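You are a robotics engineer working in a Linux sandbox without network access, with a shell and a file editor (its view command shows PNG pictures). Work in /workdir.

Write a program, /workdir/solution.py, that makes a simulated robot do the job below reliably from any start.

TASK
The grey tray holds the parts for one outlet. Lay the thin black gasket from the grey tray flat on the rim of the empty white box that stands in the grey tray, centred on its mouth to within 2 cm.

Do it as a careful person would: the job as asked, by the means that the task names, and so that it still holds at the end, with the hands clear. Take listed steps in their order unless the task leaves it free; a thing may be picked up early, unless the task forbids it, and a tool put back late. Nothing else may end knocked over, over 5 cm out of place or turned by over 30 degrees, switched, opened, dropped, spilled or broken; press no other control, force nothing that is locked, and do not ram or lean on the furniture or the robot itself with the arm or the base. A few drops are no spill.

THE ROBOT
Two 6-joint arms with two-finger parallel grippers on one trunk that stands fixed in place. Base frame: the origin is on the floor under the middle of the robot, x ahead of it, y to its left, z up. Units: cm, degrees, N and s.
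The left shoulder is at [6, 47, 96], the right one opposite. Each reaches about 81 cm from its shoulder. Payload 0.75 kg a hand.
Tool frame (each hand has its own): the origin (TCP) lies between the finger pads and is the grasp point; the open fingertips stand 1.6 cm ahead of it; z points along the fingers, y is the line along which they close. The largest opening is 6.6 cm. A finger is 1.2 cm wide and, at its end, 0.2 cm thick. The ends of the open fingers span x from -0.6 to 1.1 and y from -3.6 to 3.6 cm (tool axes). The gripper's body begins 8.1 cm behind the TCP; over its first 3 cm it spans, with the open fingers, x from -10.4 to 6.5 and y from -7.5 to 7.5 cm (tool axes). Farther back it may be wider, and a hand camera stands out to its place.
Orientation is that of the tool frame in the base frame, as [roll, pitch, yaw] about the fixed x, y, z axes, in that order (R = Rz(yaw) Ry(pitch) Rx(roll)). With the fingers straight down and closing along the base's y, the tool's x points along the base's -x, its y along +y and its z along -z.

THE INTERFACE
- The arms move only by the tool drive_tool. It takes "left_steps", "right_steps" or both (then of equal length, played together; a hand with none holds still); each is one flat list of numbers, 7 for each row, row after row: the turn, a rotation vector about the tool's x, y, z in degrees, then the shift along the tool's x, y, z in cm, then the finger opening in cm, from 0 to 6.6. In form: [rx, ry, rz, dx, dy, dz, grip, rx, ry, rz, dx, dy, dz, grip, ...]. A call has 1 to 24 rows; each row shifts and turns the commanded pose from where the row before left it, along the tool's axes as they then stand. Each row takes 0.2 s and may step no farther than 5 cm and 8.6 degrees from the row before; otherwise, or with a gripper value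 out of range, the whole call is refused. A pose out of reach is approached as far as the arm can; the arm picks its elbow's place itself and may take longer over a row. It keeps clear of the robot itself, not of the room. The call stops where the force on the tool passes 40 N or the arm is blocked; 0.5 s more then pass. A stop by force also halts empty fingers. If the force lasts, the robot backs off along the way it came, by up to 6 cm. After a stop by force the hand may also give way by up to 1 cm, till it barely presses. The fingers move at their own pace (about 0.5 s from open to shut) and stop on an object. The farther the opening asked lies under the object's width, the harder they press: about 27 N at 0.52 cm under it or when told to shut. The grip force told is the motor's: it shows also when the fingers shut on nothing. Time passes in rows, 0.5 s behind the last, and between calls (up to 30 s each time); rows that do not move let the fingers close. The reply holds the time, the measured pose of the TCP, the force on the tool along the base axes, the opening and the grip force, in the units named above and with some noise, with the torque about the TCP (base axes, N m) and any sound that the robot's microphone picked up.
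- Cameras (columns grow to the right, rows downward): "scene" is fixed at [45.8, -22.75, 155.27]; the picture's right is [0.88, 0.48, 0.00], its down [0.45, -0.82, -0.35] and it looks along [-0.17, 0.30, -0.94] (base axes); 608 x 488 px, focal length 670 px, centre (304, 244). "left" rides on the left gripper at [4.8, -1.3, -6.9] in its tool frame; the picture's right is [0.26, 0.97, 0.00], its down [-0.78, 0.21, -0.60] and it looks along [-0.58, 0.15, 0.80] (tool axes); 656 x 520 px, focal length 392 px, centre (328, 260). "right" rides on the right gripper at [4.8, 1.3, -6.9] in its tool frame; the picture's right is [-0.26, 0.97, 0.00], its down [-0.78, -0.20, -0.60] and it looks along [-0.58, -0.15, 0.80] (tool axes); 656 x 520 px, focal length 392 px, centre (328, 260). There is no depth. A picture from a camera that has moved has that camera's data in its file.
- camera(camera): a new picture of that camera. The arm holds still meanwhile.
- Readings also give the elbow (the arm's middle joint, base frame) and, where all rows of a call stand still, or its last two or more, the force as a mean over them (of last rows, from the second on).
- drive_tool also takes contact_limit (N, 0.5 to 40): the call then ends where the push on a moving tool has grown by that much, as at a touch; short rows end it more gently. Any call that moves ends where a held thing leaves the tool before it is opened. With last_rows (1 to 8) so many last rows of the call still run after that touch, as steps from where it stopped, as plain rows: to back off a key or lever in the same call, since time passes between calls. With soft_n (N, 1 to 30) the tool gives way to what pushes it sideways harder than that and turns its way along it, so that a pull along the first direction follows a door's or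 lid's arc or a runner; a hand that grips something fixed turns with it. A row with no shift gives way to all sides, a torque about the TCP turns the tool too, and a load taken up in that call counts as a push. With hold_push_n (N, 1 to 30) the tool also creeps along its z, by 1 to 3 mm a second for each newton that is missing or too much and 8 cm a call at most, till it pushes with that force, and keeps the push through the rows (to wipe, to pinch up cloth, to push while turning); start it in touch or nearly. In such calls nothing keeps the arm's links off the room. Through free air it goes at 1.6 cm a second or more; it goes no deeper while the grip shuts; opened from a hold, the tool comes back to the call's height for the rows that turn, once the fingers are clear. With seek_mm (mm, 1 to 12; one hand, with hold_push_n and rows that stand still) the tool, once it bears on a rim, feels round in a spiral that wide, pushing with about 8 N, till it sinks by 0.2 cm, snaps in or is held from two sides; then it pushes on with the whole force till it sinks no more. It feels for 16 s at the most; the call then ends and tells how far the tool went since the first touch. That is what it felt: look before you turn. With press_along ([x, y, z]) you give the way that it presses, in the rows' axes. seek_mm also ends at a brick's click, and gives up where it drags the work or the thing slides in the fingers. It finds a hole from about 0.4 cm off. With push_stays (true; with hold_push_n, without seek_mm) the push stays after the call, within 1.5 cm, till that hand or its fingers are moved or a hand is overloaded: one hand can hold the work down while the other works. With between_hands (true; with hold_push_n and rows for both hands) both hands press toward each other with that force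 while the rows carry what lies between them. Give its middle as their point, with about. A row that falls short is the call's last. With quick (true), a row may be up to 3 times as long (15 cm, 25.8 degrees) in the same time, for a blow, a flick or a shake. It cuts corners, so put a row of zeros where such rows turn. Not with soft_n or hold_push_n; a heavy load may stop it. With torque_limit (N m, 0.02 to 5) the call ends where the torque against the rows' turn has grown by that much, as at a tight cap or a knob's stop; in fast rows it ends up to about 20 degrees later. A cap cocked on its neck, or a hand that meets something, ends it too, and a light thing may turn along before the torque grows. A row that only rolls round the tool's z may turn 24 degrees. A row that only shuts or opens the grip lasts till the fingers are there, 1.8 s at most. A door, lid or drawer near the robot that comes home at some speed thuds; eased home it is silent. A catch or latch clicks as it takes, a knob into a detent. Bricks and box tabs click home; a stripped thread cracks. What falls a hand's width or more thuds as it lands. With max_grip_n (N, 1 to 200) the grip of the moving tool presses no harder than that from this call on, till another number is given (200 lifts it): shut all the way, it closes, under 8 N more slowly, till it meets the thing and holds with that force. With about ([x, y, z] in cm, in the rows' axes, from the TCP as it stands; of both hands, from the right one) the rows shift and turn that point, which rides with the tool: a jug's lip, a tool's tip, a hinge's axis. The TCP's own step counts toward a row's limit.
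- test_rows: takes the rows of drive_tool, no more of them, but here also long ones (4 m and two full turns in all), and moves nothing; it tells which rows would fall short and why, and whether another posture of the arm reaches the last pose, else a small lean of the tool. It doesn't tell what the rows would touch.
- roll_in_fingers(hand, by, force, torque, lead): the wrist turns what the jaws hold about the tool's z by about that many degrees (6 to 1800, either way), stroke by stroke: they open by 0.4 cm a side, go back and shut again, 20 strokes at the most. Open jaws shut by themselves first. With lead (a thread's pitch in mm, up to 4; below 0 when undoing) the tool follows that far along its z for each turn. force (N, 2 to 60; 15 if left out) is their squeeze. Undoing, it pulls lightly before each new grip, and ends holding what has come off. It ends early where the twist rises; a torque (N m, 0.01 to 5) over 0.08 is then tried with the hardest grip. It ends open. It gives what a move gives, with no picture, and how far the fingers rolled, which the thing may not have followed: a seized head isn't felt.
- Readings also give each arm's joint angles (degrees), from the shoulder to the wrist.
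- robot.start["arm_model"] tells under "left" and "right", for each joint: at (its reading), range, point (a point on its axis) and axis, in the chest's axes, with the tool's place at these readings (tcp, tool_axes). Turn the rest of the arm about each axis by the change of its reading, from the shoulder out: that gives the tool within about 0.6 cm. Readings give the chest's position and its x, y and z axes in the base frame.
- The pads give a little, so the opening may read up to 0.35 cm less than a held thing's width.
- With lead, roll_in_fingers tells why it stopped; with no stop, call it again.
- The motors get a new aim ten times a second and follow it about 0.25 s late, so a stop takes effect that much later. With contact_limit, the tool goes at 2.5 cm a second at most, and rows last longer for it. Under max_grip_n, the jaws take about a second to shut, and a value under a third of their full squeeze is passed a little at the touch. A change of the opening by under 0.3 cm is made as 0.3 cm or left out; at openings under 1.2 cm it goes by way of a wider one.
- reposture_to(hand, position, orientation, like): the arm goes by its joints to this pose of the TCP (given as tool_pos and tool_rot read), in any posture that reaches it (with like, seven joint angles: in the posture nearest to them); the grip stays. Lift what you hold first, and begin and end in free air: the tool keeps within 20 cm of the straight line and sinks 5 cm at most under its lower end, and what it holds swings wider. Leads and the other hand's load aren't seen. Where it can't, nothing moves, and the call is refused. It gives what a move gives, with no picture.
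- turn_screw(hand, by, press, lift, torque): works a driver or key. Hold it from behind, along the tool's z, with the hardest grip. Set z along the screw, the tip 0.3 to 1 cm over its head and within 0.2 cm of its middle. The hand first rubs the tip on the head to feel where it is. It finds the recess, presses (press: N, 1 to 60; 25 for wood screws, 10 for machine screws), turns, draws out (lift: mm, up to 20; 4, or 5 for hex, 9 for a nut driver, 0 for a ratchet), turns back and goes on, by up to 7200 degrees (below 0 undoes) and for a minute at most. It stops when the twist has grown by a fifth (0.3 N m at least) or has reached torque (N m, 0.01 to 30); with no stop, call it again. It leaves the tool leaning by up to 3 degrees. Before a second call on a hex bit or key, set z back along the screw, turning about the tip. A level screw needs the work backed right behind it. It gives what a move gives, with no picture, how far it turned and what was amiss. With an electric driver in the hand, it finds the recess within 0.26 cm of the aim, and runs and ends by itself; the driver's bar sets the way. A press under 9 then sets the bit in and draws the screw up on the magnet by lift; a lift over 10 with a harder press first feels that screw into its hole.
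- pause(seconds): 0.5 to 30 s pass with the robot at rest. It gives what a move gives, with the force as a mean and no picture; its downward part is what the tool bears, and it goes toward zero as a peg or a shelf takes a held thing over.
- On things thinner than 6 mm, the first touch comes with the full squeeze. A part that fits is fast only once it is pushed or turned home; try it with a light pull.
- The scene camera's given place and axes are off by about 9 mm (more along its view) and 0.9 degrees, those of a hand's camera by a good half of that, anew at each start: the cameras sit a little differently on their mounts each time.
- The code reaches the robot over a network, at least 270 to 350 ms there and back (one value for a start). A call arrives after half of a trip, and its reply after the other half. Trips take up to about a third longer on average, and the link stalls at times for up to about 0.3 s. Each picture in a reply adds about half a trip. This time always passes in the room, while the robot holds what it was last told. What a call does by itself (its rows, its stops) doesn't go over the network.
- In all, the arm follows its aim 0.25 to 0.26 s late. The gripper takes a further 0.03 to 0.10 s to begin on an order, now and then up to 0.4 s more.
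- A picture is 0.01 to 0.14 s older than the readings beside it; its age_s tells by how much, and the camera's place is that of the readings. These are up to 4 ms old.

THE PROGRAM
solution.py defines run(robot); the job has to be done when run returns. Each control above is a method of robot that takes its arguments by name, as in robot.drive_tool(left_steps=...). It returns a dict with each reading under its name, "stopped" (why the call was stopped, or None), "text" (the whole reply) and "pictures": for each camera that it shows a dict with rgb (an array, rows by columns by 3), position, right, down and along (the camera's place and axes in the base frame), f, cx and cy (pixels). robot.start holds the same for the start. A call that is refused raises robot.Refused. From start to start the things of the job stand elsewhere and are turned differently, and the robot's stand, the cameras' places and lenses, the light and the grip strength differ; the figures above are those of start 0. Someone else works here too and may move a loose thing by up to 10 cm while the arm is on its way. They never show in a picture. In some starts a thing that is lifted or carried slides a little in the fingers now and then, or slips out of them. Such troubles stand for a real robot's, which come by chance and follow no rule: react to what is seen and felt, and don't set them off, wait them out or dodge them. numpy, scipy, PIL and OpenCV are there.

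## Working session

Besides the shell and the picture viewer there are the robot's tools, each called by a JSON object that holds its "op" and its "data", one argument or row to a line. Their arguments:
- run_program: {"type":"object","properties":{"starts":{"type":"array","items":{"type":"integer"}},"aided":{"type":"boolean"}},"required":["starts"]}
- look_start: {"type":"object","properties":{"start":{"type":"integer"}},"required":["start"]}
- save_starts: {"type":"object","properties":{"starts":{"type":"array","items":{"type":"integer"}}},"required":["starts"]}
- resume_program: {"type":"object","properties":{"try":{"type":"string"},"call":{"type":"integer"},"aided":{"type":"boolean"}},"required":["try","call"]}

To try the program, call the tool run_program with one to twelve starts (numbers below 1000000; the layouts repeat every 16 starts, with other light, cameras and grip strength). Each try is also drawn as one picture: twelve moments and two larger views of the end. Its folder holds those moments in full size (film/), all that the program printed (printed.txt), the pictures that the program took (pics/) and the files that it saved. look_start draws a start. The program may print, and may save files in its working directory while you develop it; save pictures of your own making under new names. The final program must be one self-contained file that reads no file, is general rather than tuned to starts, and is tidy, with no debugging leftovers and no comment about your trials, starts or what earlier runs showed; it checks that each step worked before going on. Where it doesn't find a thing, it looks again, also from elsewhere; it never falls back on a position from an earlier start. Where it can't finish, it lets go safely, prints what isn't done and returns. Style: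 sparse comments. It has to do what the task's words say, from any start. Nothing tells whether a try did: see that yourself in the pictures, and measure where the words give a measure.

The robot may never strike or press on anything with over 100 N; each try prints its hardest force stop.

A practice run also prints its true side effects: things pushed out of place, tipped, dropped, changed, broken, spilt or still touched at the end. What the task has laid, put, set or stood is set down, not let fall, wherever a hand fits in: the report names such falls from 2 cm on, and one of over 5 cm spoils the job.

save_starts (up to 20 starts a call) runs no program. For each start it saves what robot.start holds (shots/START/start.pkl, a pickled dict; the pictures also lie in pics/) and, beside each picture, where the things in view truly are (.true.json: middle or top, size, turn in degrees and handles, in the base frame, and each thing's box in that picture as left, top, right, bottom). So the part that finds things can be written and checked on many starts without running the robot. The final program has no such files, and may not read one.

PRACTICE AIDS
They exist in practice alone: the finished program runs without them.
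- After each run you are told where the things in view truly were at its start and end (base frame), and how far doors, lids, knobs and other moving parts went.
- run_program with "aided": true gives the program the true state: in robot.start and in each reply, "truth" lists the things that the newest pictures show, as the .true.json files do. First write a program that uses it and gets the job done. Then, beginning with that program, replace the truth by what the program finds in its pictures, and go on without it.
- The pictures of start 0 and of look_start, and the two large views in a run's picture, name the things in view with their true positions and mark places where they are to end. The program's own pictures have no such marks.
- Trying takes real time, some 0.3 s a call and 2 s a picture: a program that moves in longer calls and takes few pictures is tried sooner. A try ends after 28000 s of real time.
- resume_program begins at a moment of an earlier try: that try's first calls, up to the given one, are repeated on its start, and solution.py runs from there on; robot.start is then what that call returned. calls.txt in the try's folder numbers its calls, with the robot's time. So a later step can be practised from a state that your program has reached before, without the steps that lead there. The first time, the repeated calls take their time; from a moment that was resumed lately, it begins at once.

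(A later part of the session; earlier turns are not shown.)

View /workdir/sheet_028_screws.png

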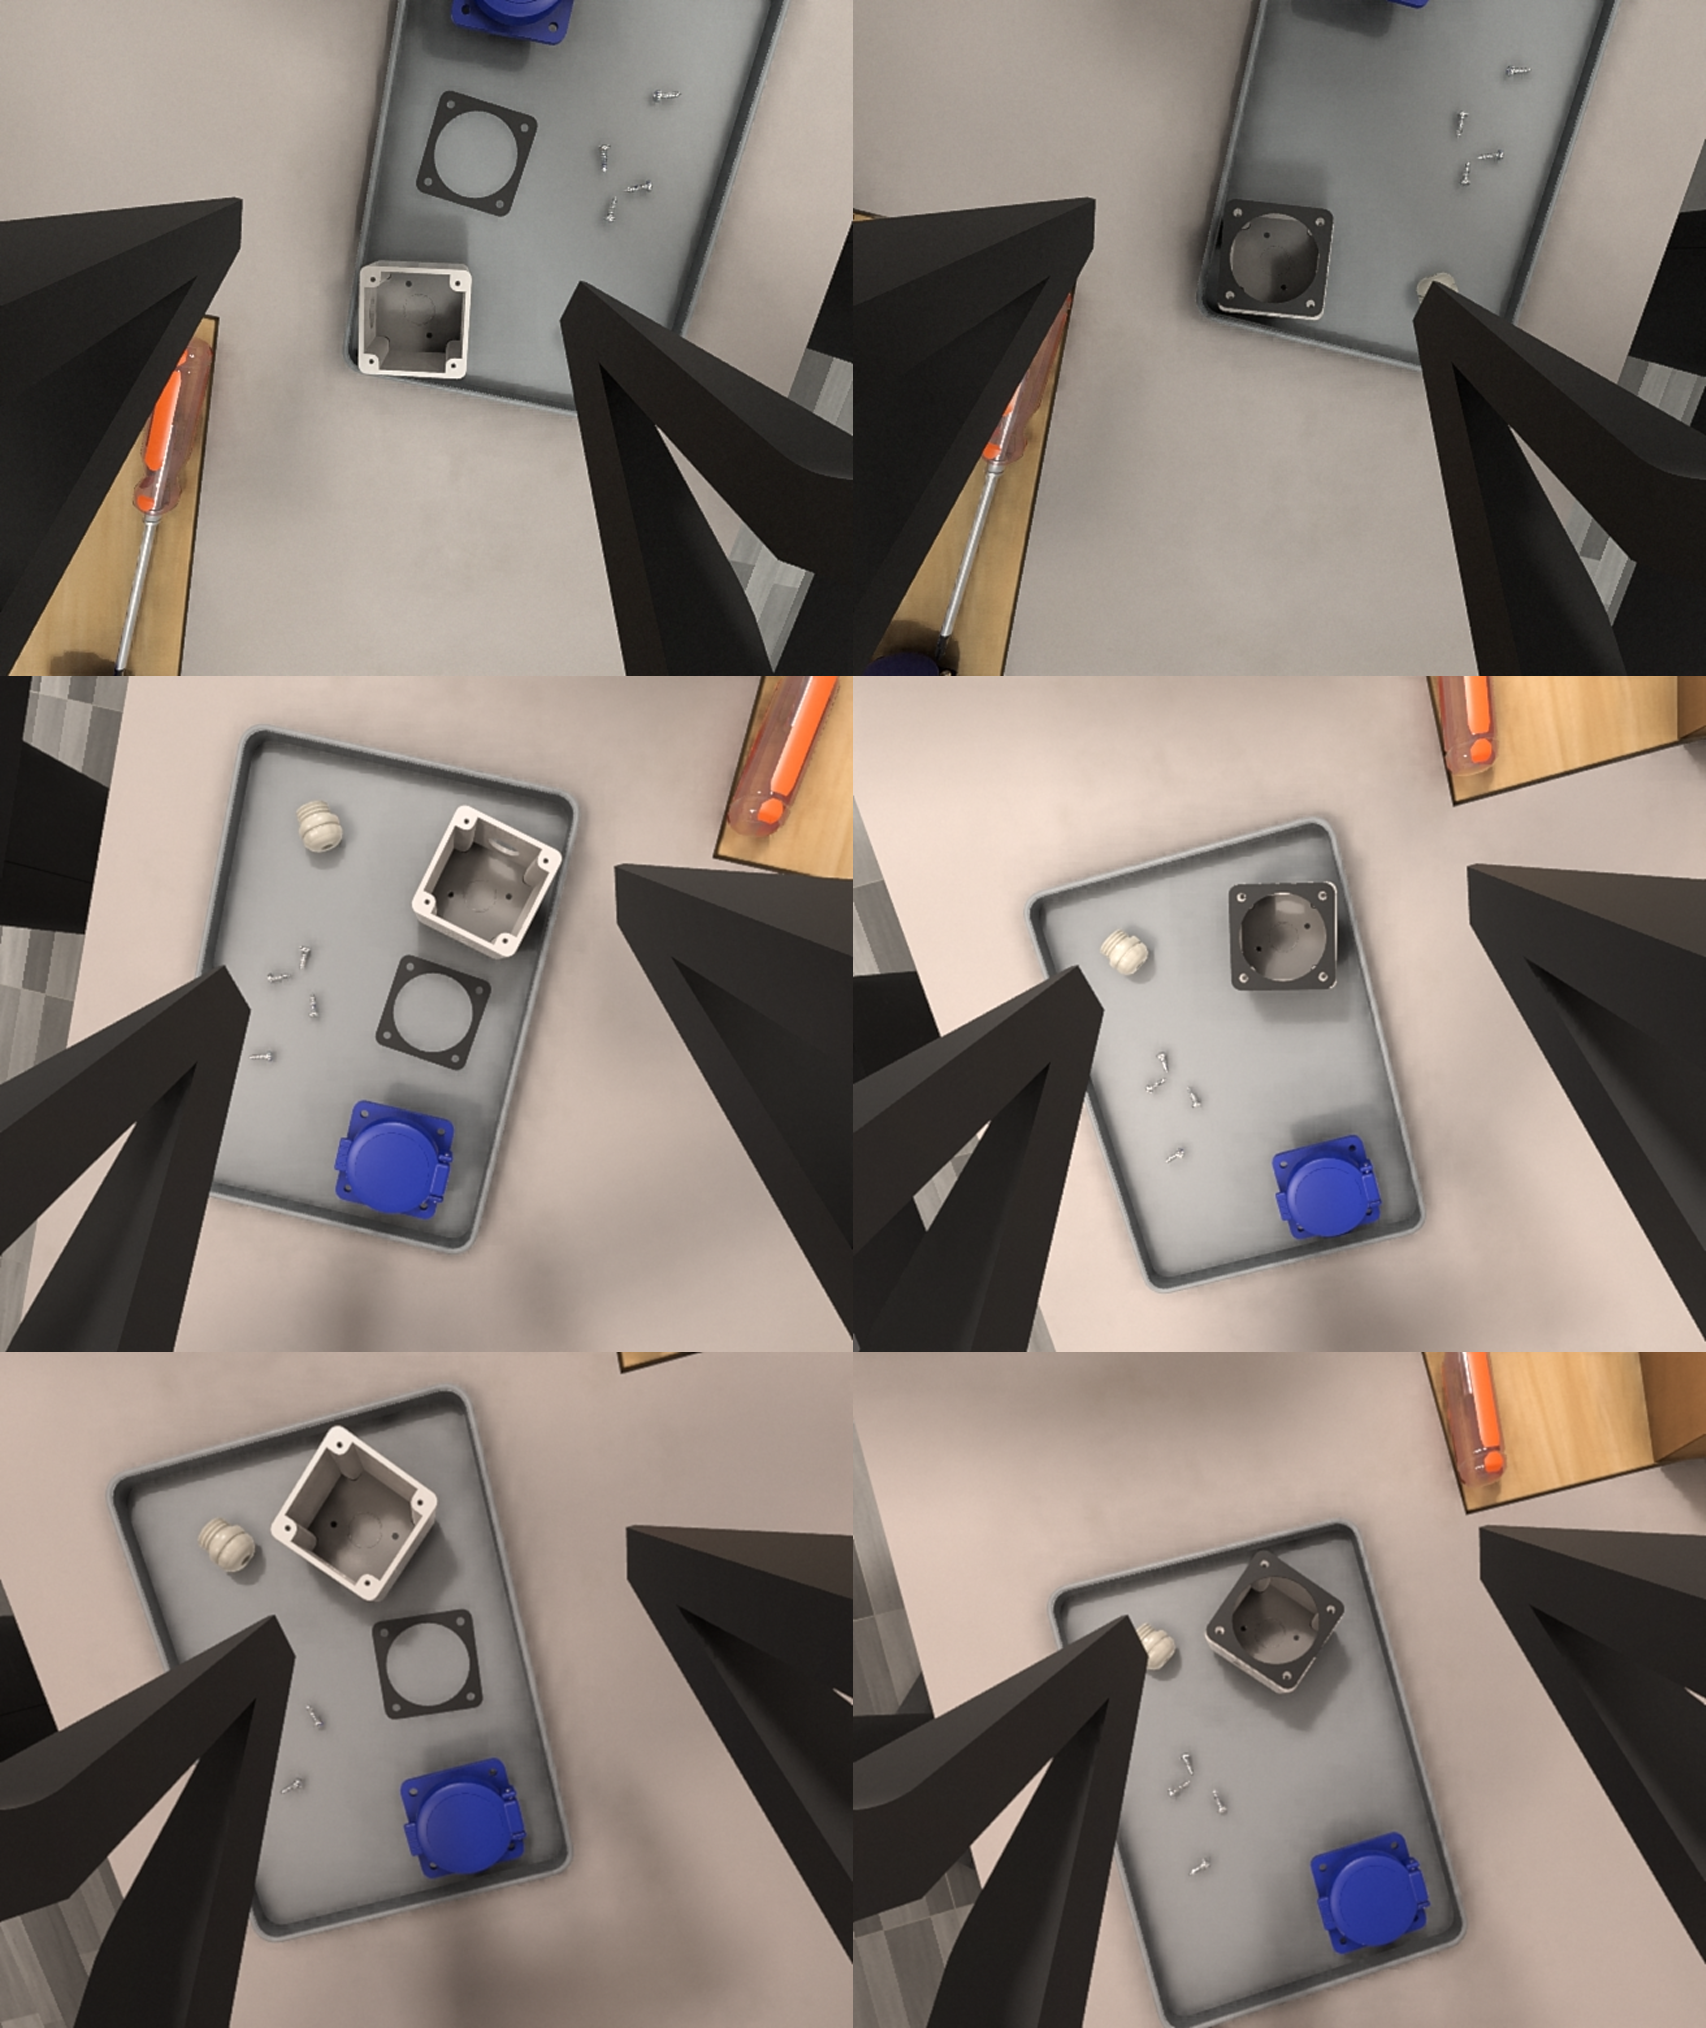

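View /workdir/runs/028_start4051/film.png

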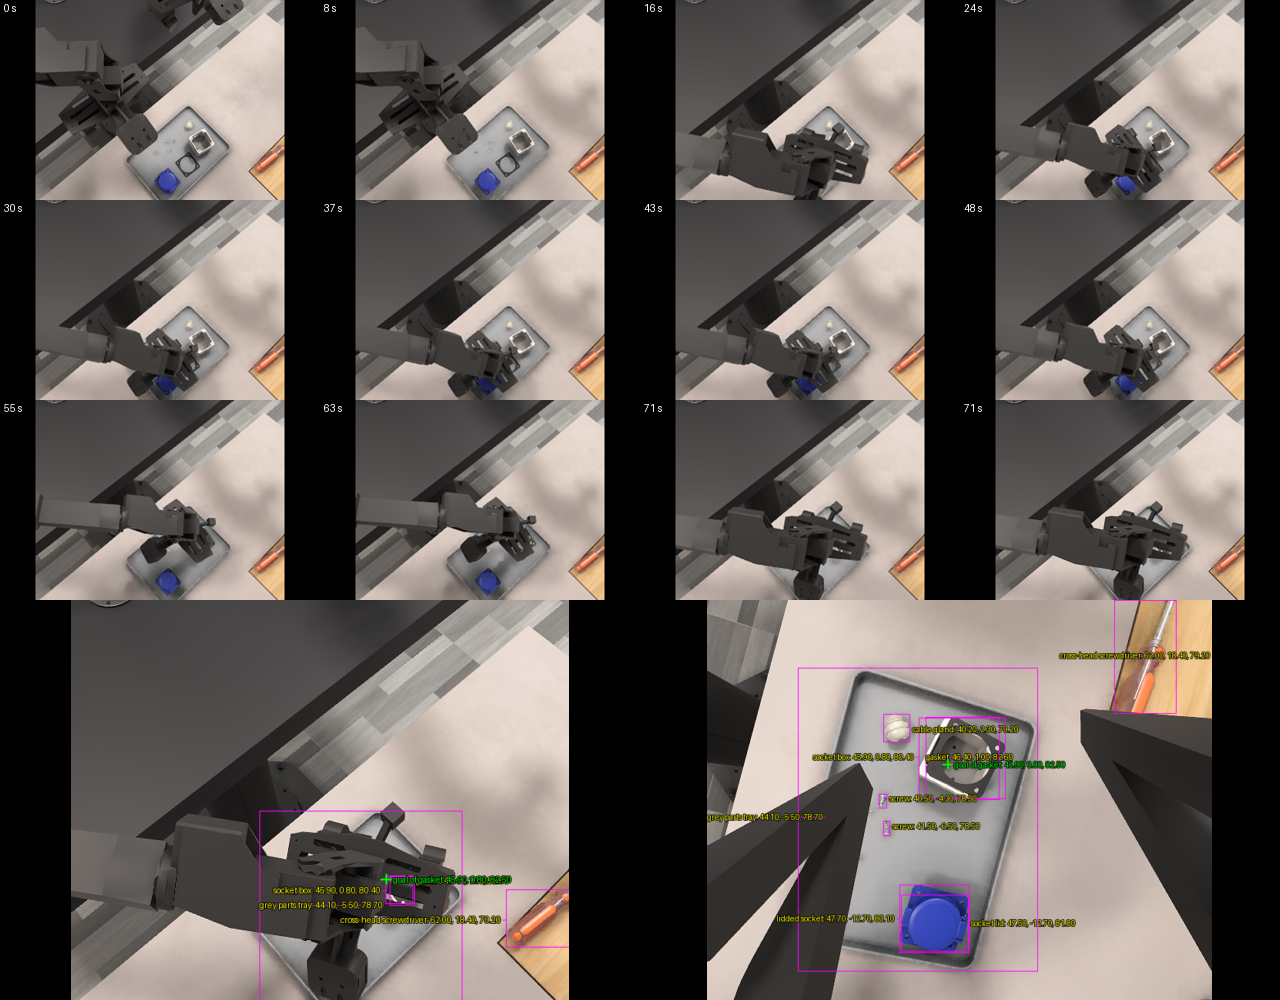

